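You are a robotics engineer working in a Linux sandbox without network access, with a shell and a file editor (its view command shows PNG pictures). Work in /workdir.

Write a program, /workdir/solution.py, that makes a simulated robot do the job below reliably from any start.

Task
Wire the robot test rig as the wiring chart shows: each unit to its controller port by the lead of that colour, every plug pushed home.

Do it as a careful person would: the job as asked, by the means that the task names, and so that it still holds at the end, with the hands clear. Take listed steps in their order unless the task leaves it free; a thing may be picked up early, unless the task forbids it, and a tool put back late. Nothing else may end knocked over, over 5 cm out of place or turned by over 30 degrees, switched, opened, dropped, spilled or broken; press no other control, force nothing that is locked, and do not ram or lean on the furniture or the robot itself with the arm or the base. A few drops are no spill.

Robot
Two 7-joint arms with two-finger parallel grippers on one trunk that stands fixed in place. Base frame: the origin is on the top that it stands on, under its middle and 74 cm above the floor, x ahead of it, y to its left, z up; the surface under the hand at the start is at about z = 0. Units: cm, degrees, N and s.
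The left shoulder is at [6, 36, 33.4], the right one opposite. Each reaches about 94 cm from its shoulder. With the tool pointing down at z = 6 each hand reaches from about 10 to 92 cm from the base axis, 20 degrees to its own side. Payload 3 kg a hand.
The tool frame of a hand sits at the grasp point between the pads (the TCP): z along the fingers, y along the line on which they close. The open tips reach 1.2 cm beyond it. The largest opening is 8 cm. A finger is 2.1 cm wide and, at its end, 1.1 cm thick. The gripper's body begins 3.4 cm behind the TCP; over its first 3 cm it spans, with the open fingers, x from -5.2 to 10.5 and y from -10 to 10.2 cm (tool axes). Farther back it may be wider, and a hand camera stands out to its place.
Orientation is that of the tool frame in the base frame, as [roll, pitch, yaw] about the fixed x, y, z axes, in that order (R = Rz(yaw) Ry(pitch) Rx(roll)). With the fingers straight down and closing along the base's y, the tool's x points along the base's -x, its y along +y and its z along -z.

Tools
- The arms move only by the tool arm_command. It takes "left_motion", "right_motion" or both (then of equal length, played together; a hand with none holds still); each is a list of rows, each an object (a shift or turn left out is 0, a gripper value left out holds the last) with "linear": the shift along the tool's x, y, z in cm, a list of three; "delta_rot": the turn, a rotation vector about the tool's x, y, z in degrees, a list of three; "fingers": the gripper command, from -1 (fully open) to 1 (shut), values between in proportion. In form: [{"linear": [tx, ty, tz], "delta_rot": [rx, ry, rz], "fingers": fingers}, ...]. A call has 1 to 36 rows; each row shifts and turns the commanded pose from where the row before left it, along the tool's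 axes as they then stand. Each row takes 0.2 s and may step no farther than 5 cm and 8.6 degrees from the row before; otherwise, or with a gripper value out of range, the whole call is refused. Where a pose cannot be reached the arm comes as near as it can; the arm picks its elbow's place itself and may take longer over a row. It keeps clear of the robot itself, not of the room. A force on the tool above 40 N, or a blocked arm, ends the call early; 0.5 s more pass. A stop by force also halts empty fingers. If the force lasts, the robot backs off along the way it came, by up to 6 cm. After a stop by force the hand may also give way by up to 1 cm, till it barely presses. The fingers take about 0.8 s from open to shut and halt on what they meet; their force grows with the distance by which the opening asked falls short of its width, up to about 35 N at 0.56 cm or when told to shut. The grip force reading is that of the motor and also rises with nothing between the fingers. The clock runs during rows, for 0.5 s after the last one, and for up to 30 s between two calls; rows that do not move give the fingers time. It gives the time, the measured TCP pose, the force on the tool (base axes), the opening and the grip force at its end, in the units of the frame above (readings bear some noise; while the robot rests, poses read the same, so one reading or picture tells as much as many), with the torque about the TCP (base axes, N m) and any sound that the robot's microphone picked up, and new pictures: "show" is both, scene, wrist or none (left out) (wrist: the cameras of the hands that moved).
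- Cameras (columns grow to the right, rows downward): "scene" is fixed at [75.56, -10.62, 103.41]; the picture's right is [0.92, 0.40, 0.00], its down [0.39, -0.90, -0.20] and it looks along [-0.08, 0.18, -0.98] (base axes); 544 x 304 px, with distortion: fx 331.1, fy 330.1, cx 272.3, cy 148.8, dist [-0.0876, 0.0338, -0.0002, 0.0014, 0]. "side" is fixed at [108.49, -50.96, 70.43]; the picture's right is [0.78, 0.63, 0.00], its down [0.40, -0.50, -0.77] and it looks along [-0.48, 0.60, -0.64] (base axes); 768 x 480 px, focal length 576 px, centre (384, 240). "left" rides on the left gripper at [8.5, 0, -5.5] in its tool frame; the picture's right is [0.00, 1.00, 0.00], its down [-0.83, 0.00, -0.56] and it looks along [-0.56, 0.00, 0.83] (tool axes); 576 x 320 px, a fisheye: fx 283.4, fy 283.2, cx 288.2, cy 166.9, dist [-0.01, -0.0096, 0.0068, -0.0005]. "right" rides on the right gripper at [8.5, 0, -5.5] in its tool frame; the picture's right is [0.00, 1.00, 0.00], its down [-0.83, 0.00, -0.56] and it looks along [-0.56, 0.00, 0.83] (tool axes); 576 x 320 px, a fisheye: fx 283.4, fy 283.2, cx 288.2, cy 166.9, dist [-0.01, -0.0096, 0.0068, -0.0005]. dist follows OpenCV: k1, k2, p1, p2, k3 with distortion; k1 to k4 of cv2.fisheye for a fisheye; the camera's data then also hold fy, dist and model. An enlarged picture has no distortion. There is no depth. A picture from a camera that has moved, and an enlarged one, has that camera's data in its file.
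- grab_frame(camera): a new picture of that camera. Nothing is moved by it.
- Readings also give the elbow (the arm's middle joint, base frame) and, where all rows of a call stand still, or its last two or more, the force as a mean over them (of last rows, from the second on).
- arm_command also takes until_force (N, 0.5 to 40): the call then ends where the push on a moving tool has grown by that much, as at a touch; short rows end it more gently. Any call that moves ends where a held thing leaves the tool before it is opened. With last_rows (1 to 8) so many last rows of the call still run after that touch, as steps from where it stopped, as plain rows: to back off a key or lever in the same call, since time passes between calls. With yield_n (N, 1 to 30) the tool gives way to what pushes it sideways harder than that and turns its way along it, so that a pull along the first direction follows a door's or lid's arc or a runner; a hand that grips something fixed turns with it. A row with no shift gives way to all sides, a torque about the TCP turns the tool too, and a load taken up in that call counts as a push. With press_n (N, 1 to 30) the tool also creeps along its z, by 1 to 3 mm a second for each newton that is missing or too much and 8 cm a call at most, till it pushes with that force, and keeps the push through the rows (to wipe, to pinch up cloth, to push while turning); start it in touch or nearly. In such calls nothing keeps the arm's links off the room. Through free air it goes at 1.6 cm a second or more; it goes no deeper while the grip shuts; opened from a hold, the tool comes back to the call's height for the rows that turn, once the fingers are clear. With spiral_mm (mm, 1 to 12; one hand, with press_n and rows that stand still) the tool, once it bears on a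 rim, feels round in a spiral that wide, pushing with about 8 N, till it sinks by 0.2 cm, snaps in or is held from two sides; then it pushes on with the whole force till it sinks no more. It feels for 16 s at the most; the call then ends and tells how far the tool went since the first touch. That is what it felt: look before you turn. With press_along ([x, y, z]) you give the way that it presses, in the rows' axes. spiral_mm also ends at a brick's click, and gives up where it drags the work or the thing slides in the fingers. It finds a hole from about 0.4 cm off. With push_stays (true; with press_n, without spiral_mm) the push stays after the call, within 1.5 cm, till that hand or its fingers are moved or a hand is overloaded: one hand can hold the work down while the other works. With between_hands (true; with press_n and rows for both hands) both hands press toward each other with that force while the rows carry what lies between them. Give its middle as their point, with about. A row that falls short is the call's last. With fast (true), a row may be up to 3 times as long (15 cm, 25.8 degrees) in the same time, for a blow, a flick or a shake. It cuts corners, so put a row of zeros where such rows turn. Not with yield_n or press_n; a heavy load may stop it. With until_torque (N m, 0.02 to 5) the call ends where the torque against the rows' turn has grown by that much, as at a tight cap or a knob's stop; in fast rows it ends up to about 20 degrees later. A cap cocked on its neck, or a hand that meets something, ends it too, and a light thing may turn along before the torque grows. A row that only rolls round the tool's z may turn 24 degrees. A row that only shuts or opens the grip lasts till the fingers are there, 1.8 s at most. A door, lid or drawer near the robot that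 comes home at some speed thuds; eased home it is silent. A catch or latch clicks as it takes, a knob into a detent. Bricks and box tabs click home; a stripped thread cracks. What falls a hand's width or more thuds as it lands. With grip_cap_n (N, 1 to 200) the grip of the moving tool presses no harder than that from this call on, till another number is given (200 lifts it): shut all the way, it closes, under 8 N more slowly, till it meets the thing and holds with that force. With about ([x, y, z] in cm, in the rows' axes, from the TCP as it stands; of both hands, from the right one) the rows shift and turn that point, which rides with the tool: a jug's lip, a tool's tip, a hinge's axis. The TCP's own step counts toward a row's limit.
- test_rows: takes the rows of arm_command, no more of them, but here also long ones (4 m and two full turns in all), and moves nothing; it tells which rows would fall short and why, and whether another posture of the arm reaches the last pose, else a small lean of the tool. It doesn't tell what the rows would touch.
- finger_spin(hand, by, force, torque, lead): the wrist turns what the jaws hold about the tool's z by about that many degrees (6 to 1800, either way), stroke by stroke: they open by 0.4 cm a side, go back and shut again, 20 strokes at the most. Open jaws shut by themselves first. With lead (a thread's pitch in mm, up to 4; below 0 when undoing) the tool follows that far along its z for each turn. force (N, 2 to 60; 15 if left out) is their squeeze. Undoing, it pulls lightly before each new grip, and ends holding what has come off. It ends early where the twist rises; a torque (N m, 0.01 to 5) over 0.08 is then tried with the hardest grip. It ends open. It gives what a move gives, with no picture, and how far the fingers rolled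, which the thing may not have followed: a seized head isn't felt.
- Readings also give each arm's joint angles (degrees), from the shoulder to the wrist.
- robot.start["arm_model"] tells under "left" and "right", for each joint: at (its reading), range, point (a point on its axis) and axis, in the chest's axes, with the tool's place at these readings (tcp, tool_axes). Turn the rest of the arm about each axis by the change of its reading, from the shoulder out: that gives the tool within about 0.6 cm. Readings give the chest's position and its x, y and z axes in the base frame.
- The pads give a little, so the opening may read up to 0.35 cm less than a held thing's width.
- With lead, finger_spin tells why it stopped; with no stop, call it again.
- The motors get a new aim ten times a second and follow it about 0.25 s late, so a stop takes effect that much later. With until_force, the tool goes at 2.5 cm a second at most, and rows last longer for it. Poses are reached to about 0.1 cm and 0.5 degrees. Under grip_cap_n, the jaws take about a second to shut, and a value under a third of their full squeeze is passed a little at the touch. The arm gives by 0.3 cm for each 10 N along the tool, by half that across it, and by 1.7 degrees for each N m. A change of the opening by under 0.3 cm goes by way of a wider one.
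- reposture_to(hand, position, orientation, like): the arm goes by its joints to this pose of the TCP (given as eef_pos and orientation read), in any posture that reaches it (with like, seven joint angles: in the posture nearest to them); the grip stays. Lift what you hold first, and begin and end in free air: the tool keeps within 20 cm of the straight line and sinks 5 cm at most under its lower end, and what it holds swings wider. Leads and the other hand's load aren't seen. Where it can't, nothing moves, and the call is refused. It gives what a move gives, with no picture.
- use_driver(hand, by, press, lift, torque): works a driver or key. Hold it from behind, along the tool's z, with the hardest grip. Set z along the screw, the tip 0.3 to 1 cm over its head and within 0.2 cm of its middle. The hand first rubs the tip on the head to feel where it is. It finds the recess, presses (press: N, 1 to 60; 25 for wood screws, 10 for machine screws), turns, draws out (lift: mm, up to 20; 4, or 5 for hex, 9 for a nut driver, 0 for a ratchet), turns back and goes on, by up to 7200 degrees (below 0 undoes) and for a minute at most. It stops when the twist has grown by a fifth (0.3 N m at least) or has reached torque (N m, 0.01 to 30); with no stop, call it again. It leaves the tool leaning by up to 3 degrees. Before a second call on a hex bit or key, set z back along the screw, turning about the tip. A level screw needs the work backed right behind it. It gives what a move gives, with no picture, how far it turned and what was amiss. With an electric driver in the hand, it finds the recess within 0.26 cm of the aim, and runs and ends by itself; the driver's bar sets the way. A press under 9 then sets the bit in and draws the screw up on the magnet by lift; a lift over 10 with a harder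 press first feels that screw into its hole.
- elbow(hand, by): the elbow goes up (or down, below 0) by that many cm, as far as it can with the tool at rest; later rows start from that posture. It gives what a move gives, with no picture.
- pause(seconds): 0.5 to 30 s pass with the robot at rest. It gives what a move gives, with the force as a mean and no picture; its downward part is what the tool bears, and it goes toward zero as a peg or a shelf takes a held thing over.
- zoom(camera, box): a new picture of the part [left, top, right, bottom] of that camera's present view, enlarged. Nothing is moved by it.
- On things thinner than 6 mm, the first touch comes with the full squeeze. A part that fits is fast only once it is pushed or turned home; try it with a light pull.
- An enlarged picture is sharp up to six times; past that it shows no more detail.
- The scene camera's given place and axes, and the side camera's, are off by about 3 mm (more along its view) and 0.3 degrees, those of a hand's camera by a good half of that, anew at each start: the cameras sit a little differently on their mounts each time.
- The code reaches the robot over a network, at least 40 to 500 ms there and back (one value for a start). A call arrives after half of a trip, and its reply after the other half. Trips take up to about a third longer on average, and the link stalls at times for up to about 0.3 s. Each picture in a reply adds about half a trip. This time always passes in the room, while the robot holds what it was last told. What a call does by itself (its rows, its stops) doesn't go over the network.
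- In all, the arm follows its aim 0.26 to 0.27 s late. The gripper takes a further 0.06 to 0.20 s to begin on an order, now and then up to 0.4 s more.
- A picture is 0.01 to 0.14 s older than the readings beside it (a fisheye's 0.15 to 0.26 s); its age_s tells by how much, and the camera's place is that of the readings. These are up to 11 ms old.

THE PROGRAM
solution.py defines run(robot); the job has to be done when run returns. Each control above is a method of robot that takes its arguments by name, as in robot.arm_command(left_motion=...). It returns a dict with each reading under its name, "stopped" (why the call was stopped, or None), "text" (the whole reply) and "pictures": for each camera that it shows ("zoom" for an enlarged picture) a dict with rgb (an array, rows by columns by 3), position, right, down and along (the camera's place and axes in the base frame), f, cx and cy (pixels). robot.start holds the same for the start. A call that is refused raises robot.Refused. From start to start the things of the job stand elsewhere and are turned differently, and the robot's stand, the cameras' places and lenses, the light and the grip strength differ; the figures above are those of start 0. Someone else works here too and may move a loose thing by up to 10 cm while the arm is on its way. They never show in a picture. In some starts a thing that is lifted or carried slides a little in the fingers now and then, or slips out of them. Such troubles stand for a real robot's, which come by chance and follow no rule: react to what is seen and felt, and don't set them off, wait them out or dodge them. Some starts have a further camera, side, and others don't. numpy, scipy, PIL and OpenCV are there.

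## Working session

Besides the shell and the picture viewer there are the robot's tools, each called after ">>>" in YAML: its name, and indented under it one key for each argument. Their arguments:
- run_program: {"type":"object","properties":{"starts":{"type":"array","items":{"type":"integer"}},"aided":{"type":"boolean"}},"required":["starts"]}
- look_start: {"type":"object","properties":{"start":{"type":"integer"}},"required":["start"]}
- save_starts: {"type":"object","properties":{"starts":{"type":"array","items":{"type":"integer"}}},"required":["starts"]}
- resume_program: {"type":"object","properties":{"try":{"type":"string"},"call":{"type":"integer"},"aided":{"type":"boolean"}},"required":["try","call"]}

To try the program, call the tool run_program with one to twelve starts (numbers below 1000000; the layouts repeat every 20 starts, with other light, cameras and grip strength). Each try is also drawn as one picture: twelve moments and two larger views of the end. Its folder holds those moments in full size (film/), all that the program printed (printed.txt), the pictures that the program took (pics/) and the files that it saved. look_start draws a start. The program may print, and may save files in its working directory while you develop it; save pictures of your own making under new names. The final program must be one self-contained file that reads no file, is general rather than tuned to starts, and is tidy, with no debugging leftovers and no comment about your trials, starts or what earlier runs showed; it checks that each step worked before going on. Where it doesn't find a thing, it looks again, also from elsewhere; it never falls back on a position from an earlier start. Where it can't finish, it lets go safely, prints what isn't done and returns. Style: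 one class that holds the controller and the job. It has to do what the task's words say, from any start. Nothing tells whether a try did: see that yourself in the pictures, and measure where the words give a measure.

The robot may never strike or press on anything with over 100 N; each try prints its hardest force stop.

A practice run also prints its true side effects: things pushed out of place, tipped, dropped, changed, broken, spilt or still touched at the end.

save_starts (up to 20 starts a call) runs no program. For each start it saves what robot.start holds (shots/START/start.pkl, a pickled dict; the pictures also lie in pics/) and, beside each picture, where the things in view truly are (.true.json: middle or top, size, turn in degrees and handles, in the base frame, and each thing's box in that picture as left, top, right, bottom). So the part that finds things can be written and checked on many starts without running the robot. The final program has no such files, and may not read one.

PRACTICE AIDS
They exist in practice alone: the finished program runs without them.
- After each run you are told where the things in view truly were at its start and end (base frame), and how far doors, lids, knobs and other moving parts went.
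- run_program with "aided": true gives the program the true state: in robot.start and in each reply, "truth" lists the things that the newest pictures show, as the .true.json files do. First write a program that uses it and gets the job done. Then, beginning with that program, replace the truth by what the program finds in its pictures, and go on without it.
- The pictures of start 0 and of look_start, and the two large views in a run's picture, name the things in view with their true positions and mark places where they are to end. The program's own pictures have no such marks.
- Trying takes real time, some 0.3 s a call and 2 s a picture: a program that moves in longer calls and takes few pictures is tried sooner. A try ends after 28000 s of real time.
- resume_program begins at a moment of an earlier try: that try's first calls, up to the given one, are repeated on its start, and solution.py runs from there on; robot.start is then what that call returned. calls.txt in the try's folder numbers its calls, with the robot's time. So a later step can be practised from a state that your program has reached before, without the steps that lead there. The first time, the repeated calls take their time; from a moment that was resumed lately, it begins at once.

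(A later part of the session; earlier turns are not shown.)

```bash
cd /workdir && cat src/20_camera.py src/30_rig.py src/40_leads.py
```

```text
    # ------------------------------------------------------------------ pictures

    def view(self, hand, picture):
        """A hand camera's picture with its place in the rig's frame, mounting error taken out."""
        axes = np.column_stack([picture["right"], picture["down"], picture["along"]])
        position = np.array(picture["position"]) + axes @ self.mount[hand][:3]
        axes = axes @ Rotation.from_rotvec(self.mount[hand][3:], degrees=True).as_matrix()
        position, axes = self.to_rig((position, axes))
        return {**picture, "hand": hand, "raw": picture, "eye": position, "axes": axes}

    def frame(self, hand):
        return self.view(hand, self.robot.grab_frame(camera=hand)["pictures"][hand])

    def zoom(self, hand, box):
        return self.view(hand, self.robot.zoom(camera=hand, box=list(box))["pictures"]["zoom"])

    @staticmethod
    def project(view, points):
        x, y, z = np.moveaxis((points - view["eye"]) @ view["axes"], -1, 0)
        if view.get("model") == "fisheye":
            radius = np.maximum(np.hypot(x, y), 1e-9)
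            angle = np.arctan2(radius, z)
            scale = angle * np.polyval([*view["dist"][::-1], 1], angle ** 2) / radius
        else:
            scale = 1 / np.maximum(z, 1e-3)
        return np.stack([view["cx"] + view["f"] * x * scale,
                         view["cy"] + view.get("fy", view["f"]) * y * scale], -1)

    def sample(self, view, points):
        """The picture's colours at a two-dimensional array of points; black outside of it."""
        pixels = self.project(view, points).astype(np.float32)
        return cv2.remap(view["rgb"].astype(np.float32), pixels, None, cv2.INTER_LINEAR)

    @staticmethod
    def grid(origin, first, first_steps, second, second_steps):
        return (np.asarray(origin, float) + np.multiply.outer(first_steps, first)[:, None]
                + np.multiply.outer(second_steps, second)[None])

    @staticmethod
    def ring(inner, outer, cell):
        """A kernel that takes the mean between two radii."""
        steps = np.arange(-np.ceil(outer / cell), np.ceil(outer / cell) + 1) * cell
        radius = np.hypot(*np.meshgrid(steps, steps))
        kernel = ((radius >= inner) & (radius <= outer)).astype(np.float32)
        return kernel / kernel.sum()

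    @staticmethod
    def hue(rgb):
        """(log blue/red, log green/red, log brightness) of each pixel."""
        log = np.log(rgb + 8.0)
        return np.stack([log[..., 2] - log[..., 0], log[..., 1] - log[..., 0],
                         np.log(rgb.max(-1) + 8.0)], -1).astype(np.float32)

    # ------------------------------------------------------------------ the rig and its chart

    def set_frame(self, x, y, yaw):
        self.origin = np.array([x, y, 0.0])
        self.axes = Rotation.from_euler("z", yaw, degrees=True).as_matrix()

    def find_wheels(self, views):
        """The rig's x, y and yaw from its two yellow wheels in black tyres, or None."""
        cell = 0.2
        points = self.grid([15, -50, WHEEL[2]], [1, 0, 0], np.arange(0, 55, cell),
                           [0, 1, 0], np.arange(0, 120, cell))
        score = np.zeros(points.shape[:2], np.float32)
        for view in views:
            rgb = self.sample(view, points)
            table = np.median(self.hue(view["rgb"][40:180, 140:440].astype(np.float32)), (0, 1))
            blue, green, light = np.moveaxis(self.hue(rgb) - table, -1, 0)
            yellow = ((blue < -0.4) & (abs(green) < 0.3) & (light > -0.6)).astype(np.float32)
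            black = ((light < -0.7) & rgb.any(-1)).astype(np.float32)
            score = np.maximum(score, cv2.filter2D(yellow, -1, self.ring(0, 1.4, cell))
                               * cv2.filter2D(black, -1, self.ring(1.6, 2.3, cell)))
        peaks = (score == maximum_filter(score, 21)) & (score > 0.2)
        found = list(zip(points[peaks], score[peaks]))
        pairs = [(p + q, a, b) for a, p in found for b, q in found
                 if abs(np.linalg.norm(b - a) - 2 * WHEEL[1]) < 1.5 and b[1] - a[1] > 35]
        if not pairs:
            return None
        _, right, left = max(pairs, key=lambda pair: pair[0])
        yaw = np.degrees(np.arctan2(right[0] - left[0], left[1] - right[1]))
        return (*((left + right) / 2 - WHEEL[0] * self.bearing(yaw))[:2], yaw)

    def find_sockets(self, view, reach):
        """Where the picture shows each socket's mouth, within reach of its expected place."""
        cell, found = 0.025, []
        steps = np.arange(-reach - 0.6, reach + 0.6, cell)
        margin = int(0.6 / cell)
        for index, y in enumerate(SOCKET_Y):
            points = self.grid([0, y, SOCKET_Z], [0, 1, 0], steps, UP, steps)
            sight = view["eye"] - [0, y, SOCKET_Z]
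            rgb = self.sample(view, points)
            if not rgb.any(-1).all() or sight[0] < 0.4 * np.linalg.norm(sight):
                continue
            blue = np.log(rgb[..., 2] + 8)
            dark = np.maximum(*(cv2.filter2D(blue, -1, self.ring(r + 0.08, r + 0.26, cell))
                                - cv2.filter2D(blue, -1, self.ring(0, r, cell)) for r in (0.2, 0.3)))
            dark = dark[margin:-margin, margin:-margin]
            at = np.add(np.unravel_index(dark.argmax(), dark.shape), margin)
            around = blue[self.ring_mask(blue.shape, at, 0.42 / cell, 0.58 / cell)]
            if dark.max() > max(0.15, 3 * around.std()) and margin < at.min() and at.max() < len(steps) - margin - 1:
                found.append((index, self.project(view, points[tuple(at)])))
        return found

    @staticmethod
    def ring_mask(shape, middle, inner, outer):
        radius = np.hypot(*(np.indices(shape) - np.reshape(middle, (2, 1, 1))))
        return (radius >= inner) & (radius <= outer)

    def calibrate(self, views):
        """Fits the rig's place and both cameras' mounting errors to the sockets in the views."""
        def apply(values):
            self.set_frame(*values[:3])
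            self.mount = {"left": values[3:9], "right": values[9:15]}

        def misses(values):
            apply(values)
            result = [values[3:] / np.tile([0.2] * 3 + [0.2] * 3, 2)]
            for view, found in sightings:
                view = self.view(view["hand"], view["raw"])
                for index, pixel in found:
                    result.append((self.project(view, np.array([0, SOCKET_Y[index], SOCKET_Z])) - pixel) / 0.6)
            return np.concatenate(result)

        yaw = np.degrees(np.arctan2(self.axes[1, 0], self.axes[0, 0]))
        values = np.array([*self.origin[:2], yaw, *self.mount["left"], *self.mount["right"]])
        for reach in (0.9, 0.3):
            sightings = [(view, self.find_sockets(self.view(view["hand"], view["raw"]), reach)) for view in views]
            values = least_squares(misses, values, loss="soft_l1", f_scale=2.0).x
            apply(values)
        counts = [sum(len(found) for view, found in sightings if view["hand"] == hand) for hand in HANDS]
        return min(counts) >= 6 and np.median(abs(misses(values)[12:])) < 1.5

    def find_rig(self):
        """Turns both cameras toward the sockets and fixes the rig's frame."""
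        for x, y in ((62, 7), (56, 0), (66, 14), (60, -6)):
            self.set_frame(0, 0, 0)
            self.move({hand: [x, y + 21 * SIDE[hand], 30, 0, -5] for hand in HANDS}, opening=8, settle=2)
            place = self.find_wheels([self.frame(hand) for hand in HANDS])
            if place is None:
                continue
            self.set_frame(*place)
            views = []
            for out, z, heading, tilt in ((8, 25, 0, 0), (5, 13, 28, 0), (4, 10, 0, 12), (5, 13, -28, 0)):
                self.move({hand: [out, (18 if hand == "left" else -16) + 0.15 * heading, z, heading, tilt]
                           for hand in HANDS}, settle=2)
                views += [self.zoom(hand, (158, 60, 418, 230)) for hand in HANDS]
            if self.calibrate(views):
                return
        raise Trouble("the rig was not found")

    def read_dots(self, view):
        """The colour of the chart's dot for each socket, or None where they are not all clear."""
        cell = 0.15
        best = (0.0, None)
        paper = np.median(self.hue(self.sample(view, self.grid(
            [-12, 0, 4], [0, 1, 0], np.arange(-8, 8, 0.5), CHART_SLOPE, np.arange(2, 12, 0.5)))), (0, 1))
        inks = np.array([(-1.0, -1.1), (-1.2, -0.15), (0.15, 0.9), (1.2, 0.5), (0.35, -0.55)])
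        inks /= np.linalg.norm(inks, axis=1, keepdims=True)
        across, upward = np.arange(-34, 34, cell), np.arange(-6, 6, cell)
        for yaw in np.arange(-16, 17, 2.0):
            turn = Rotation.from_euler("z", yaw, degrees=True).as_matrix()
            for x in np.arange(-32, -11, 1.0):
                points = self.grid([x, 0, CHART_DOT_Z], turn[:, 1], across, turn @ CHART_SLOPE, upward)
                tint = (self.hue(self.sample(view, points)) - paper)[..., :2]
                inked = np.clip((np.linalg.norm(tint, axis=-1) - 0.2) / 0.3, 0, 1).astype(np.float32)
                dots = cv2.filter2D(inked, -1, self.ring(0, 0.45, cell))
                ends = dots * (1 - np.roll(dots, -9, 1)) * np.minimum(2 * np.roll(dots, 8, 1), 1)
                offsets = np.round(CHART_DOTS / cell).astype(int)
                total = sum(np.roll(ends, -offset, 0) for offset in offsets)[offsets[-1]:offsets[0]]
                if total.max() > best[0]:
                    i, j = np.unravel_index(total.argmax(), total.shape)
                    spots = cv2.blur(tint, (3, 3))[i + offsets[-1] + offsets, j]
                    best = (total.max(), spots)
        if best[1] is None:
            return None
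        colours = [COLOURS[np.argmax(inks @ spot)] if np.linalg.norm(spot) > 0.25 else "white" for spot in best[1]]
        ports = sorted(colours[i] for i in PORTS)
        units = sorted(colour for i, colour in enumerate(colours) if i not in PORTS)
        return colours if ports == units == sorted(COLOURS) else None

    def read_chart(self):
        """Reads which two sockets each lead joins."""
        hand = "left" if self.origin[1] > 0 else "right"
        other = "right" if hand == "left" else "left"
        for x, y, z, tilt in ((6, 0, 27, 25), (6, 5, 27, 25), (6, -5, 27, 25), (3, 0, 29, 28)):
            self.move({other: self.rest(other), hand: [self.pose(hand) + 6 * np.eye(5)[2], [x, y, z, 0, tilt]]}, settle=2)
            colours = self.read_dots(self.zoom(hand, (110, 60, 466, 320)))
            if colours:
                self.wiring = {colour: [i for i in range(12) if colours[i] == colour] for colour in COLOURS}
                return
        raise Trouble("the chart could not be read")

    def rest(self, hand):
        """Where a hand waits, out of the other one's way."""
        return np.array([6, 48 * SIDE[hand] - self.origin[1] / 2, 30, 0, -10])

    # ------------------------------------------------------------------ the leads on the table

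    @staticmethod
    def colour_shares(tint):
        """For each lead colour, how fully each pixel has it; tint is its hue less the table's."""
        def distance(colour, least, most):
            hue = np.array(HUES[colour], np.float32)
            amount = np.clip(tint[..., :2] @ hue / (hue @ hue), least, most)
            return np.linalg.norm(tint[..., :2] - amount[..., None] * hue, axis=-1)

        plain = distance("white", -0.3, 1.1)
        distances = {colour: distance(colour, 0.85, 2.0) for colour in COLOURS if colour != "white"}
        nearest = np.min(list(distances.values()), 0)
        share = np.clip(0.5 + 1.5 * (plain - nearest) / (plain + nearest), 0, 1) * (tint[..., 2] > -1.4)
        shares = {colour: share * (distances[colour] == nearest) for colour in distances}
        shares["white"] = np.clip(tint[..., 0] / HUES["white"][0] * 2 - 0.5, 0, 1) * (plain < 0.15) * (tint[..., 2] > -0.7)
        return shares

    def draw_map(self, views):
        """For each colour, where on the table the views show it; each place from its nearest view."""
        points = self.grid([*MAP_CORNER, 0.45], [CELL, 0, 0], np.arange(MAP_SHAPE[0]),
                           [0, CELL, 0], np.arange(MAP_SHAPE[1]))
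        layers = {colour: np.zeros(MAP_SHAPE, np.float32) for colour in COLOURS}
        nearest = np.full(MAP_SHAPE, np.inf)
        for view in views:
            rgb = self.sample(view, points)
            seen = cv2.erode(rgb.any(-1).astype(np.uint8), np.ones((3, 3))) > 0
            table = seen & (points[..., 0] < TABLE_EDGE)
            tint = self.hue(rgb)
            tint -= np.median(tint[table], 0)
            shares = self.colour_shares(tint)
            coloured = cv2.dilate(sum(shares[colour] for colour in COLOURS if colour != "white"), np.ones((3, 3)))
            # White is told from glare on the table by being bluer and lighter than its surroundings.
            shares["white"] = 1 - coloured
            for measure, least, span in ((tint[..., 0], 0.08, 0.1), (np.log(rgb[..., 2] + 8), 0.03, 0.1)):
                measure = np.where(table & (coloured < 0.3), measure - np.median(measure[table]), 0)
                local = cv2.medianBlur(np.clip(128 + 100 * measure, 0, 255).astype(np.uint8), 45) / 100 - 1.28
                shares["white"] *= np.clip((measure - local - least) / span, 0, 1)
            distance = np.linalg.norm(points - view["eye"], axis=-1)
            better = seen & (distance < nearest)
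            nearest[better] = distance[better]
            for colour, share in shares.items():
                layers[colour][better] = share[better]
        return layers

    @staticmethod
    def at(layer, points):
        cells = np.moveaxis((points[..., :2] - MAP_CORNER) / CELL, -1, 0)
        return map_coordinates(layer, cells, order=1)

    def around(self, places, along, across):
        """The points that lie so far along and across each of the places [x, y, heading]."""
        places = np.asarray(places, float)
        ahead = np.exp(1j * np.radians(places[..., 2:3]))
        points = places[..., 0:1] + 1j * places[..., 1:2] + ahead * np.add.outer(along, 1j * np.array(across)).ravel()
        return np.stack([points.real, points.imag], -1)

    def find_plugs(self, layers, colour):
        """The places [x, y, heading] of the loose plugs of a colour, the clearest first."""
        own = cv2.GaussianBlur(layers[colour], (0, 0), 0.8)
        shown = np.maximum(own, 0.45 * cv2.dilate(self.foreign(layers, colour), np.ones((3, 3))))

        def likeness(places):
            def mean(layer, along, across):
                return self.at(layer, self.around(places, along, across)).mean(-1)
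            body = np.arange(0.15, 2.5, 0.2)
            tail = np.min([mean(shown, [s], np.array([-0.2, -0.1, 0, 0.1, 0.2]) * (s - 3)) for s in (4.2, 5.0)], 0)
            return (1.5 * mean(shown, body, [-0.52, -0.4, 0, 0.4, 0.52]) + 0.3 * mean(shown, np.arange(2.7, 4.2, 0.2), [-0.1, 0.1])
                    - 0.35 * mean(own, body, [-0.8, 0.8]) - 0.35 * mean(own, [-0.2, -0.4], [-0.5, -0.2, 0.2, 0.5])
                    - 0.3 * mean(own, [3.1, 3.4, 3.7], [-0.6, 0.6]) - 0.5 * np.maximum(1 - 8 * tail, 0)) / 1.8

        thick = cv2.filter2D(own, -1, self.ring(0, 0.65, CELL))
        thick[int(TABLE_EDGE / CELL):] = 0
        plugs = []
        for cell in np.argwhere((thick == maximum_filter(thick, 9)) & (thick > 0.5))[:200]:
            x, y = MAP_CORNER + cell * CELL
            places = np.array([[x - s * np.cos(a), y - s * np.sin(a), np.degrees(a)]
                               for a in np.radians(np.arange(-180, 180, 10)) for s in (0.65, 1.25, 1.85)])
            scores = likeness(places)
            if scores.max() > 0.45:
                place = places[scores.argmax()]
                fit = minimize(lambda p: -likeness(p), place, method="Nelder-Mead", options={
                    "initial_simplex": place + np.vstack([np.zeros(3), np.diag([0.2, 0.2, 6])]), "xatol": 0.05, "fatol": 0.002})
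                plugs.append((-fit.fun, fit.x))
        found = []
        for score, place in sorted(plugs, key=lambda plug: -plug[0]):
            middle = self.around(place, [1.25], [0])
            seated = any(np.linalg.norm(middle - [0, SOCKET_Y[socket]]) < 2.2 and place[0] < 0.6 for socket in self.plugged)
            apart = all(np.linalg.norm(middle - self.around(other, [1.25], [0])) > 1.1 for other in found)
            if score > 0.6 and apart and not seated:
                found.append(place)
        return found

    def trace(self, layers, colour, plug):
        """Follows a plug's cable: places [x, y, heading] every half centimetre from the plug's front."""
        own = cv2.GaussianBlur(layers[colour], (0, 0), 1.2)
        shown = np.maximum(own, 0.4 * cv2.dilate(self.foreign(layers, colour), np.ones((3, 3))))
        turns = np.arange(-21, 22, 3.5)
        paths = np.column_stack([self.around(plug, np.arange(0, 3.6, 0.5), [0]), np.full(8, plug[2])])[None]
        scores = np.zeros(1)
        for _ in range(int(CABLE_LENGTH * 2)):
            ends = paths[:, None, -1] + np.outer(turns, [0, 0, 1])
            steps = self.around(ends, [0.25, 0.5], [0])
            ends[..., :2] = steps[..., 1, :]
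            totals = (scores[:, None] + self.at(shown, steps).mean(-1) - 0.25 * (turns / 15) ** 2).ravel()
            order = np.argsort(-totals)
            ends = ends.reshape(-1, 3)
            _, first = np.unique(np.round(ends[order] / [0.15, 0.15, 7]), axis=0, return_index=True)
            keep = order[np.sort(first)[:150]]
            paths, scores = np.concatenate([paths[keep // len(turns)], ends[keep, None]], 1), totals[keep]
        support = np.cumsum(self.at(shown, paths[0]) - 0.3)
        return paths[0][:max(support.argmax() + 1, 8)]

    def stretch(self, layers, colour, anchor):
        """The course of a lead whose plugs are hidden, from its visible end farther from anchor."""
        own = cv2.GaussianBlur(layers[colour], (0, 0), 2.0)
        own[:int(6 / CELL)] = own[int((TABLE_EDGE - 1) / CELL):] = 0
        seed = MAP_CORNER + CELL * np.array(np.unravel_index(own.argmax(), own.shape))
        places = np.array([[*seed, heading] for heading in range(0, 180, 10)])
        place = places[self.at(own, self.around(places, np.arange(-2, 2.1, 0.5), [0])).sum(-1).argmax()]
        courses = []
        for _ in range(3):
            place = place + [0, 0, 180]
            courses.append(self.trace(layers, colour, place - 3.5 * self.bearing(place[2])))
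            place = courses[-1][-1]
        if len(courses[-1]) < 20:
            raise Trouble(f"the {colour} lead is not in sight")
        return max(courses[1:], key=lambda course: np.linalg.norm(course[0, :2] - anchor))

    def survey(self, attempt=0):
        """Maps the table with both hands' cameras; from another place at each attempt."""
        x, y = ((19, 20), (15, 23), (21, 17), (16, 30))[attempt % 4]
        self.move({hand: [x, y * SIDE[hand], 30, 0, -12] for hand in HANDS}, opening=8, settle=2)
        return self.draw_map([self.zoom(hand, (125, 0, 451, 240)) for hand in HANDS])

    def fit_plug(self, view, front, axes, spans):
        """The place and pitch of a plug near front, by its edges; its cable runs along axes' x.

        spans tells how far to search along, across and above it (cm) and in pitch (degrees).
        Gives the plug's front, its pitch and how well the edges show.
        """
        image = cv2.GaussianBlur(np.log(view["rgb"].astype(np.float32) + 12), (0, 0), 1.2)
        eye = (view["eye"] - front) @ axes
        roll = np.arctan2(eye[1], eye[2])
        rims = ((0.0, 0.65, np.linspace(-45, 45, 19)), (2.5, 0.65, np.r_[-130:-79:7, 81:131:7]),
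                (3.6, 0.28, np.r_[-130:-79:25, 80:131:25]))
        edges = [(s, r, a) for s, r, angles in rims for a in angles]
        edges += [(s, 0.4 - 0.15 * (s - 2.8), a) for s in np.linspace(3.25, 3.55, 3) for a in (-90, 90)]
        s, radius, angle = np.transpose(edges)
        outward = np.column_stack([0 * s, np.sin(np.radians(angle) + roll), np.cos(np.radians(angle) + roll)])
        model = np.outer(s, [1, 0, 0]) + radius[:, None] * outward
        normals = self.project(view, front + (model + 0.01 * outward) @ axes.T) - self.project(view, front + model @ axes.T)
        normals /= np.linalg.norm(normals, axis=1, keepdims=True)

        def sharpness(trials, width):
            pitch = Rotation.from_euler("y", trials[:, 3:], degrees=True).as_matrix()
            points = trials[:, None, :3] + [1.5, 0, 0] + (model - [1.5, 0, 0]) @ pitch.transpose(0, 2, 1)
            pixels = self.project(view, front + points @ axes.T)
            inner, outer = (cv2.remap(image, (pixels + side * width * normals).astype(np.float32), None, cv2.INTER_LINEAR)
                            for side in (-1, 1))
            return np.tanh(np.linalg.norm(outer - inner, axis=-1) / 0.5).mean(1)

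        scale = view["f"] / np.linalg.norm(eye)
        best, spans = np.zeros((1, 4)), np.array(spans, float)
        for shrink, count, keep in ((1, 30000, 40), (0.15, 20000, 20), (0.05, 10000, 5), (0.02, 5000, 1)):
            trials = best[self.chance.integers(len(best), size=count)] + self.chance.uniform(-1, 1, (count, 4)) * spans * shrink
            scores = sharpness(trials, max(1.5, 0.05 * scale * shrink ** 0.5))
            best = trials[np.argsort(-scores)[:keep]]
        shift, pitch = best[0, :3], best[0, 3]
        shift = shift + 1.5 * np.array([1 - np.cos(np.radians(pitch)), 0, np.sin(np.radians(pitch))])
        return front + axes @ shift, pitch, scores.max()
```

```bash
cd /workdir && cat src/50_handle.py src/dev.py src/x2.py; cat tmp/pm.py; cat tmp/ev.py; cat tmp/mm.sh
```

```text
    # ------------------------------------------------------------------ gripping and letting go

    @staticmethod
    def other(hand):
        return HANDS[1 - HANDS.index(hand)]

    def grip_poses(self, hand, places, tilt, along=GRIP_ALONG):
        """The poses that grip what lies on the table so far along each place [x, y, heading]."""
        places = np.atleast_2d(places)
        return np.column_stack([self.around(places, [along], [0])[:, 0], np.full(len(places), GRIP_Z + 0.0145 * tilt),
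                                self.unwrap(hand, places[:, 2]), np.full(len(places), tilt)])

    @staticmethod
    def foreign(layers, colour):
        return np.max([layers[other] for other in COLOURS if other != colour], 0)

    def clutter(self, layers, places, along, inner, opening):
        """How much cable (cm2) lies where the fingers would come down and close around each place."""
        taken = np.max(list(layers.values()), 0)
        across = np.arange(inner, opening / 2 + 1.5, CELL)
        points = self.around(places, along + np.arange(-1.5, 1.25, CELL), np.r_[-across, across])
        return np.clip(2 * self.at(taken, points) - 0.6, 0, 1).sum(-1) * CELL ** 2

    def is_clear(self, layers, colour, plug):
        """Whether a plug can be gripped without another lead's cable."""
        body = self.around(plug, np.arange(0.3, 2.8, CELL), np.arange(-0.4, 0.5, CELL))
        covered = (self.at(self.foreign(layers, colour), body) > 0.6).sum()
        return covered < 8 and self.clutter(layers, plug, GRIP_ALONG, 0.95, PLUG_OPENING) < 0.15

    def look_closely(self, hand, place):
        """Takes the hand over a place on the table and maps what lies around it."""
        pose = self.grip_poses(hand, place, 0, along=0.5)[0] + 12 * RISE
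        self.move({hand: [[*pose[:2], 20, *pose[3:]], pose], self.other(hand): self.rest(self.other(hand))}, opening=8)
        return self.draw_map([self.zoom(hand, (188, 10, 388, 210))])

    def refind_plug(self, layers, colour, plug):
        """A plug's place in a close map."""
        near = [found for found in self.find_plugs(layers, colour) if np.linalg.norm(found[:2] - plug[:2]) < 2]
        if not near:
            raise Trouble("the plug is no longer there")
        found = min(near, key=lambda found: np.linalg.norm(found[:2] - plug[:2]))
        return found + 0.25 * self.bearing(found[2])

    def refind_cable(self, layers, colour, place):
        """The place on a cable in a close map that lies beside the given one."""
        own = cv2.GaussianBlur(layers[colour], (0, 0), 1.5)
        offsets = np.arange(-0.8, 0.81, 0.05)
        places = np.column_stack([self.around(place, [0], offsets), np.full(len(offsets), place[2])])
        shown = self.at(own, self.around(places, np.arange(-0.8, 0.9, 0.2), [0])).mean(-1)
        if shown.max() < 0.35:
            raise Trouble("the cable is no longer there")
        return places[np.argmax(shown - 0.1 * abs(offsets))]

    def grip(self, hand, pose, opening, widths):
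        """Comes down gently around something and takes hold of it."""
        self.move({hand: pose + 6 * RISE}, opening=opening)
        self.settle_at(hand, pose + 1.8 * RISE)
        for above, step in ((0.4, 0.35), (0.0, 0.1)):
            sink = self.here(hand)[0][2] - pose[2] - above
            touched = self.move({hand: self.pose(hand) - sink * RISE}, step=step, touch=True, until_force=4)
            if touched:
                break
        if self.here(hand)[0][2] > pose[2] + 0.5:
            raise Trouble("the fingers came down on something")
        if touched or self.here(hand)[0][2] < pose[2] - 0.05:
            self.move({hand: self.pose(hand) + 0.1 * RISE})
        self.shut(hand, widths)

    def shut(self, hand, widths):
        """Shuts the fingers on something whose width has to lie within widths."""
        self.move({hand: self.pose(hand)}, opening=0)
        if not widths[0] < self.reading[hand + "_width"] < widths[1]:
            raise Trouble("the grip missed")

    def carry(self, hand, way):
        """Takes what is held through the waypoints, and gives up where the lead catches."""
        self.move({hand: way}, step=2.5, until_force=5)

    def let_go(self, hand):
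        """Opens the fingers a little and draws the hand back along them; wide open if they catch."""
        self.move({hand: self.pose(hand)}, opening=PLUG_OPENING, touch=True)
        pose = self.pose(hand)
        back = np.array([*self.bearing(pose[3])[:2] * np.tan(np.radians(pose[4])), 1, 0, 0])
        top = pose + 3 * back + max(8 - pose[2], 1) * RISE
        if self.move({hand: [pose + back * [1.2, 1.2, 0.6, 0, 0], pose + 3 * back, top]}, step=1.5, touch=True, until_force=5):
            self.move({hand: self.pose(hand)}, opening=8, touch=True)
            self.move({hand: top}, step=1.5, touch=True, until_force=8)

    def recover(self):
        """Lays down whatever a hand holds and takes it up from the table."""
        for hand in HANDS:
            if 0.1 < self.reading[hand + "_width"] < 1.5:
                pose = self.pose(hand)
                pose[0] = max(pose[0], 9)
                self.move({hand: pose}, step=1.0, touch=True, until_force=5)
                pose = self.pose(hand)
                self.move({hand: pose + (2.4 - pose[2]) * RISE}, step=1.0, touch=True, until_force=5)
            if self.pose(hand)[2] < 11:
                self.let_go(hand)

    # ------------------------------------------------------------------ plugging in

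    @staticmethod
    def socket_pose(socket, out, tilt):
        return np.array([out + GRIP_ALONG, SOCKET_Y[socket], SOCKET_Z + 0.87, 0, tilt])

    def serves(self, hand, socket, tilt):
        return self.fits(hand, [self.socket_pose(socket, 0.2, tilt), self.socket_pose(socket, 5, tilt)]).all()

    def nearer_first(self, socket):
        return HANDS[::1 if self.origin[1] + SOCKET_Y[socket] > 0 else -1]

    def inserter(self, plug, socket):
        """The hand and tilt with which a plug can be taken to its socket, or None."""
        for hand in self.nearer_first(socket):
            for tilt in (17, 21):
                pose = self.grip_poses(hand, plug, tilt)[0]
                if self.serves(hand, socket, tilt) and self.fits(hand, pose).all() and abs(pose[3]) < 170:
                    return hand, tilt
        return None

    def insertable(self, plugs, socket):
        """For each place of a plug, whether it could be taken to its socket even if it lay a little off."""
        result = np.zeros(len(plugs), bool)
        for hand in HANDS:
            if self.serves(hand, socket, 21):
                result |= np.all([self.fits(hand, self.grip_poses(hand, plugs + [x, 0, turn * SIDE[hand]], 17))
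                                  for x, turn in ((1.5, -15), (-1.5, 0))], 0)
        return result

    def held_plug(self, hand):
        """How the plug sits in the hand: its front from the TCP, in axes that lie level, and its pitch."""
        position, axes = self.here(hand)
        level = Rotation.from_euler("z", np.arctan2(axes[1, 0], axes[0, 0])).as_matrix()
        view = self.zoom(hand, (228, 200, 348, 320))
        front, pitch, sharpness = self.fit_plug(view, position + level @ [-GRIP_ALONG, 0, -0.95], level, (1.0, 0.2, 0.8, 15))
        if sharpness < 0.4:
            raise Trouble("the plug is not seen in the hand")
        return (front - position) @ level * [1, 0, 1], pitch

    def plug_in(self, colour, plug, socket):
        """Takes a plug from the table and pushes it home; tells whether it could be taken."""
        choice = self.inserter(plug, socket)
        if not choice:
            return False
        hand, tilt = choice
        layers = self.look_closely(hand, plug)
        plug = self.refind_plug(layers, colour, plug)
        pose = self.grip_poses(hand, plug, tilt)[0]
        if not (self.is_clear(layers, colour, plug) and self.fits(hand, pose).all()):
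            return False
        self.grip(hand, pose, PLUG_OPENING, PLUG_WIDTHS)
        raised = pose + (CARRY_Z - pose[2]) * RISE
        before = self.socket_pose(socket, 4.5, tilt)
        above = before + (CARRY_Z - before[2]) * RISE
        midway = (raised + 2 * above) / 3
        midway[0] = 8
        self.carry(hand, [raised, midway, above, before + RISE])
        self.push_home(hand, colour, socket)
        return True

    def push_home(self, hand, colour, socket):
        """Aims the held plug at its socket, presses until it snaps in and lets go."""
        mouth = np.array([0, SOCKET_Y[socket], SOCKET_Z])
        for force in (26, 30, 30):
            offset, pitch = self.held_plug(hand)
            say("held", offset, round(pitch, 1))
            pose = self.pose(hand)
            tilt = np.clip(pose[4] - pitch, 15, 30) if abs(pitch) > 4 else max(pose[4], 16)
            offset = Rotation.from_euler("y", tilt - pose[4], degrees=True).apply(offset)
            home = np.array([*(mouth - offset), 0, tilt])
            self.settle_at(hand, home + [PIN[colour] + 0.6, 0, 0, 0, 0])
            if self.press(hand, force) and self.is_fast(hand):
                self.plugged.add(socket)
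                self.let_go(hand)
                return
            self.move({hand: self.pose(hand) + [2.5, 0, 0, 0, 0]}, step=0.3)
            self.move({hand: home + [4.5, 0, 0.6, 0, 0]})
        raise Trouble("the plug did not go in")

    def press(self, hand, force):
        """Presses the held plug into the socket before it; tells whether it was heard to snap in.

        Where the fingertips meet the rig before the plug is home, they take hold farther back.
        """
        snapped = False
        for _ in range(3):
            inward = self.here(hand)[1].T @ [-1, 0, 0]
            self.move({hand: self.pose(hand)}, touch=True, press_n=force, press_along=inward.tolist(), spiral_mm=4)
            snapped = snapped or "snap" in self.reading["text"]
            position, axes = self.here(hand)
            say("pressed", np.round([(position + axes @ FINGER_CORNER)[0], 0], 2), "snap" in self.reading["text"])
            if (position + axes @ FINGER_CORNER)[0] > 0.1:
                break
            self.move({hand: self.pose(hand)}, opening=PLUG_OPENING)
            self.move({hand: self.pose(hand) + [0.55, 0, 0, 0, 0]})
            self.shut(hand, PLUG_WIDTHS)
        return snapped

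    def is_fast(self, hand):
        """Whether the held plug withstands a light pull."""
        self.move({hand: self.pose(hand) + [0.4, 0, 0, 0, 0]}, step=0.04, touch=True, until_force=3)
        return "force on the tool changed" in (self.reading["stopped"] or "")

    def gap(self, colour, socket):
        """How far a plug stands out of its socket, or None if it is not seen there from any side."""
        mouth = np.array([0, SOCKET_Y[socket], SOCKET_Z])
        hand = self.nearer_first(socket)[0]
        ground = self.grid([1.5, mouth[1], 0], [1, 0, 0], np.arange(0, 3, 0.2), [0, 1, 0], np.arange(-4, 4, 0.2))
        for heading in (0, 30, -30):
            pose = [*(mouth + [1.3, 0, 10.2] + 1.7 * self.bearing(heading)), heading, 0]
            self.move({hand: pose, self.other(hand): self.rest(self.other(hand))}, opening=8, settle=2)
            view = self.zoom(hand, (228, 110, 348, 230))
            front, _, sharpness = self.fit_plug(view, mouth + [0.5, 0, 0], np.eye(3), (0.9, 0.2, 0.03, 3))
            body = self.grid(front + 0.6 * UP, [1, 0, 0], np.arange(0.5, 2.4, 0.1), [0, 1, 0], np.arange(-0.3, 0.4, 0.1))
            tint = self.hue(self.sample(view, body)) - np.median(self.hue(self.sample(view, ground)), (0, 1))
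            share = self.colour_shares(tint)[colour].mean()
            say("note", socket, colour[0], round(front[0], 2), round(sharpness, 2), round(share, 1))
            if sharpness > 0.55 and share > 0.5:
                return front[0]
        return None

    def reseat(self, colour, socket, gap):
        """Grips a plug that stands loose in its socket and pushes it home."""
        hand = self.nearer_first(socket)[0]
        pose = self.socket_pose(socket, gap, 17 if self.serves(hand, socket, 17) else 21)
        self.grip(hand, pose, PLUG_OPENING, PLUG_WIDTHS)
        self.press(hand, 30)
        if not self.is_fast(hand):
            raise Trouble("the plug did not go in")
        self.plugged.add(socket)
        self.let_go(hand)


# ---- dev logging
import pickle, time, traceback
LOG = open('log.txt', 'w')
np.set_printoptions(precision=2, suppress=True, linewidth=200)
def say(*a): print(*a, file=LOG, flush=True)
class Spy:
    def __init__(s, r): s._r = r; s.start = r.start; s.Refused = r.Refused; s.n = 0; s.job = None; s.truth = r.start.get('truth'); s.views = {}
    def __getattr__(s, name):
        f = getattr(s._r, name)
        def call(**k):
            s.n += 1
            try: out = f(**k)
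            except s.Refused as e:
                say(f'#{s.n} {name} REFUSED {e}'); raise
            j = s.job
            if out.get('truth'): s.truth = out['truth']
            if name in ('zoom', 'grab_frame'):
                s.views[s.n] = dict(hand=k['camera'], truth=out.get('truth'), origin=j.origin.copy(), axes=j.axes.copy(), mount={h: m.copy() for h, m in j.mount.items()}, frames={h: j.measured_frame(h) for h in HANDS}, by=[f.name for f in traceback.extract_stack()[-5:-1]], plugged=set(j.plugged))
                pickle.dump(s.views, open('views.pkl', 'wb'))
                say(f'#{s.n} {name} {k}')
            elif name == 'test_rows': pass
            else:
                t = f'#{s.n} t={out["time_s"]:.0f}'
                for h in HANDS:
                    if h + '_motion' in k or k.get('hand') == h:
                        p, R = j.to_rig((np.array(out[h + '_eef_pos']), Rotation.from_euler('xyz', out[h + '_orientation'], degrees=True).as_matrix()))
                        e = Rotation.from_matrix(R).as_euler('ZYX', degrees=True)
                        t += f' {h[0]}{len(k.get(h + "_motion", []))} {np.array([*p, *e[:2]])} err{np.array(out[h + "_eef_pos"]) - j.aim[h][0]} F{out[h + "_force"]} w{out[h + "_width"]}'
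                        if QS: t += f' q{np.round(out[h + "_joint angles"]).astype(int)} el{np.round(out[h + "_elbow"]).astype(int)}'
                o = {a: b for a, b in k.items() if 'motion' not in a}
                o.pop('press_along', None)
                say(t, o or '', 'STOP ' + out['stopped'].split(';')[0][11:] if out['stopped'] else '', *[x for x in out['text'].split('\n') if 'heard' in x or 'first touch' in x])
            return out
        return call
QS = False
def make(robot):
    spy = Spy(robot); job = RigWiring(spy); spy.job = job
    return spy, job
PAL = dict(red=(0,0,220), yellow=(0,200,230), green=(0,170,0), blue=(230,80,0), purple=(170,0,150), white=(255,255,255))
NSAVE = [0]
def save(j, L, cable=(), way=()):
    im = np.full(MAP_SHAPE + (3,), 90, np.float32)
    for c in L: im += L[c][..., None] * (np.array(PAL[c]) - im)
    im = im.astype(np.uint8)
    px = lambda p: tuple(((np.array(p[:2]) - MAP_CORNER) / CELL)[::-1].round().astype(int).tolist())
    for p in cable: cv2.circle(im, px(p), 0, (0, 0, 0), -1)
    if len(cable): cv2.circle(im, px(cable[0]), 9, (255, 255, 0), 2)
    for a, b in zip(way[:-1], way[1:]): cv2.line(im, px(a), px(b), (255, 128, 255), 1)
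    if len(way): cv2.circle(im, px(way[-1]), 4, (255, 128, 255), -1)
    for i, y in enumerate(SOCKET_Y): cv2.circle(im, px([0, y]), 4, (0, 255, 0) if i in j.plugged else (0, 0, 0), -1)
    NSAVE[0] += 1
    cv2.putText(im, f'{NSAVE[0]} #{j.robot.n}', (5, 30), 0, 1, (255, 0, 255), 2)
    cv2.imwrite(f'map{NSAVE[0]:02d}.png', im[:360, 60:980])
    pickle.dump(dict(layers={c: (v * 255).astype(np.uint8) for c, v in L.items()}, plugged=set(j.plugged), origin=j.origin, axes=j.axes, mount=j.mount, wiring=j.wiring), open(f'map{NSAVE[0]:02d}.pkl', 'wb'))

def run(robot):
    spy, j = make(robot)
    try:
        j.run()
    except Exception:
        say(traceback.format_exc()); print(traceback.format_exc()[-300:])
    print('plugged', len(j.plugged), 'maps', NSAVE[0])
"""replay begin_lead on saved maps: pm.py run:n:colour ..."""
from off import *
from lm import render
m=module(); np.set_printoptions(precision=1,suppress=True); ims=[]
for a in sys.argv[1:]:
    run,n,c=a.split(':'); D=pickle.load(open(f'runs/{run}/map{int(n):02d}.pkl','rb'))
    j=job(m); j.origin,j.axes,j.wiring,j.plugged=D['origin'],D['axes'],D['wiring'],D['plugged']; j.rounds[c]=2
    L={k:v.astype(np.float32)/255 for k,v in D['layers'].items()}
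    out=[]; m.say=lambda *a: out.extend(a); m.save=lambda *a:0
    j.plug_in=lambda *a: out.append('PLUG') or True; j.confirm=lambda *a: False
    so=j.open_sockets(c); t0=time.time()
    plan=j.begin_lead(L,c) if len(so)==2 else j.finish_lead(L,c,so[0])
    print(a,*[str(o).replace('note SHIFT','') for o in out[1:]],plan and (plan[0],float(plan[3]/2)),f'{time.time()-t0:.1f}s')
    im=render(m,j,L,[],[plan[2]] if plan else []); px=lambda p: tuple(((np.array(p[:2])-m.MAP_CORNER)/m.CELL)[::-1].round().astype(int).tolist())
    if plan:
        for p,q in zip(plan[4][:-1],plan[4][1:]): cv2.line(im,px(p),px(q),(255,128,255),2)
        e=plan[4][-1]; cv2.circle(im,px(e),5,(255,128,255),-1); d=j.bearing(e[3])[:2]*2; cv2.line(im,px(e[:2]-d),px(e[:2]+d),(0,0,0),2)
    cv2.putText(im,a,(65,350),0,1,(255,0,255),2); ims.append(im[:370,60:980])
ims+=[ims[0]*0]*(-len(ims)%3)
cv2.imwrite('tmp/m.jpg',cv2.resize(np.vstack([np.hstack(ims[i:i+3]) for i in range(0,len(ims),3)]),None,fx=.55,fy=.55,interpolation=cv2.INTER_AREA),[1,90])
import sys,re
for run in sys.argv[1:]:
    print(run); n=0; line=''
    def tidy(l):
        l=re.sub(r'\s+',' ',l); l=re.sub(r"(-?\d+)\.\d*",r"\1",l.replace("'","").replace('True','T').replace('False','F').replace('left','L').replace('right','R')); return l.replace('[ ','[').replace(' ]',']')
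    insp=[]
    for l in open(run+'/log.txt'):
        l=l.strip()
        if l.startswith('=='):
            if line: print(line)
            n+=1; line=f'{n}{tidy(l[2:])}'
        elif l.startswith('held'):
            v=[float(x) for x in re.findall(r'-?\d+\.\d*',l)]
            if abs(v[0]+1.75)>.35 or abs(v[2]+.9)>.3 or abs(v[3])>3: line+=f' held{v[0]},{v[2]},{v[3]}'
        elif l.startswith('pressed'): line+=(' snap' if 'True' in l else ' NOSNAP')+('' if float(l[9:].split()[0])>.1 and 'True' in l else l[9:].split()[0])
        elif l.startswith('TROUBLE'): line+=' !!'+l[8:].split(';')[0].replace('stopped in ','').replace('the force on the tool ','F ')[:60]
        elif 'passed its limit' in l or 'blocked' in l: line+=' **LIMIT'+l.split()[0]
        elif 'heard: pop' in l: line+=' **POP'+l.split()[0]
        elif 'REFUSED' in l or 'Error' in l: line+=' **'+l[:100]
        elif l.startswith('note SHIFT'): line+=' '+tidy(l[11:])
        elif l.startswith('note'): insp.append(re.sub(r'\s+',' ',l[5:]))
        elif l.startswith('#') and ' t=' in l: t=l.split()[1]
    print(line); print(t,'; '.join(insp))
#!/bin/bash
# mm.sh run cols scale n n n...
r=$1; c=$2; s=$3; shift 3
python3 tmp/mo.py $c $s $(for n in "$@"; do printf "runs/$r/map%02d.png " $n; done)
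```

```bash
cd /workdir && ./build.sh dev.py x2.py && cat tmp/off.py && python3 tmp/pm.py 011_start109:19:purple 011_start109:20:purple 011_start113:10:red 2>&1 | tail; python3 tmp/ev.py runs/011_start109 | cut -c1-200 | tail -25
```

```text
1183 solution.py
import sys,glob,types,time; sys.path.insert(0,'tmp')
from cam import load
import numpy as np, cv2
def module():
    src=''.join(open(f).read() for f in sorted(glob.glob('src/[0-9]*.py')))
    m=types.ModuleType('sol'); exec(compile(src,'sol','exec'),m.__dict__); return m
def job(m):
    r=types.SimpleNamespace(start={h+k:v for h in ('left','right') for k,v in (('_eef_pos',[50,0,30]),('_orientation',[180,0,180]))})
    return m.RigWiring(r)
import pickle,os
def views(m,j,run):
    """yield (n, meta, view) for pictures of a dev run"""
    V=pickle.load(open(run+'/views.pkl','rb'))
    files=sorted(f for f in glob.glob(run+'/pics/*.png') if not os.path.basename(f).startswith('000'))
    assert len(files)==len(V),(len(files),len(V))
    out=[]
    for f,(n,meta) in zip(files,V.items()): out.append(dict(meta,n=n,file=f))
    return out
def getview(j,meta):
    j.origin,j.axes,j.mount=meta['origin'],meta['axes'],meta['mount']; j.plugged=meta['plugged']
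    p=load(meta['file']); p['rgb']=np.ascontiguousarray(p['rgb'])
    return j.view(meta['hand'],p)
011_start109:19:purple purple [  9.3 -26.1  11.7] [ 10.8 -31.8  14.8]  layout 49.7 ('right', 20.5) 0.5s
011_start109:20:purple purple [19.3 13.8 90. ] [21.2 10.1 92.6]  swing 31.2  layout 5.2 ('left', 20.0) 0.5s
011_start113:10:red red [ 9.9  3.6 -3.1] [10.2  9.4 -8.4]  layout 32.0 ('left', 21.0) 0.5s
17 red first 3 [19 -19 101] held-1.33,-0.95,0.2 snap0.08
18 red second 0 [25 -20 100] snap0.1
19 purple LAY [10 -31 14] [9 -26 11] 17 (L, np.float64(28), array([17, 29, 2, 95 , 0]))
20 purple LAY [19 13 90] [21 10 92] 6 (L, np.float64(20), array([19 , 36, 2, 16, 0]))
21 purple LAY [15 17 86] [17 18 77] 9 (L, np.float64(20), array([20, 32 , 2, 6, 0]))
22 purple LAY [14 13 76] [17 14 75] 9 (L, np.float64(20), array([19, 33, 2, 6, 0]))
23 purple LAY [16 14 95] [18 15 81] 9 (L, np.float64(20), array([19, 36, 2, 6, 0]))
24 purple LAY [16 18 79] [16 17 98] 9 (L, np.float64(20), array([19, 33, 2, 6, 0]))
25 purple LAY [16 16 77] [14 15 84] 8 (L, np.float64(20), array([20, 35, 2, 6, 0]))
26 purple LAY [15 16 80] [17 17 76] 10 (L, np.float64(20), array([20, 31, 2, 6, 0]))
27 purple LAY [17 12 96] [18 13 82] 9 (L, np.float64(20), array([19, 33 , 2, 6, 0]))
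28 purple first 11 [12 14 70] purple LAY [12 14 70] [16 15 77] 8 (L, np.float64(20), array([19, 35, 2, 6, 0]))
29 purple LAY [15 16 83] [16 18 77] 9 (L, np.float64(20), array([19, 34, 2, 6, 0]))
30 purple LAY [15 15 88] [16 16 78] 9 (L, np.float64(20), array([20, 32, 2, 6, 0]))
31 purple LAY [17 13 93] [18 14 83] 9 (L, np.float64(20), array([19 , 35, 2, 6, 0]))
32 purple LAY [15 16 86] [16 17 79] 8 (L, np.float64(20), array([20, 36, 2, 6, 0]))
33 purple LAY [15 16 84] [17 18 75] 9 (L, np.float64(20), array([20, 31 , 2, 6, 0]))
34 purple LAY [14 13 84] [17 13 80] 8 (L, np.float64(20), array([20, 33, 2, 6, 0]))
35 purple LAY [16 14 92] [17 16 80] 10 (L, np.float64(20), array([19, 36, 2, 6, 0]))
36 purple LAY [15 16 87] [16 18 76] 9 (L, np.float64(20), array([19, 34 , 2, 6, 0]))
37 purple LAY [16 14 93] [17 16 82] 9 (L, np.float64(20), array([18, 36, 2, 6, 0]))
38 purple LAY [14 17 94] [16 18 81] 6 (L, np.float64(20), array([20, 36 , 2, 6, 0]))
39 purple LAY [15 16 84] [17 18 76] 10 (L, np.float64(20), array([19, 32, 2, 6, 0]))
40 purple LAY [17 13 98] [18 14 85] 7 (L, np.float64(20), array([20, 36 , 2, 6, 0]))
t=2289 
```

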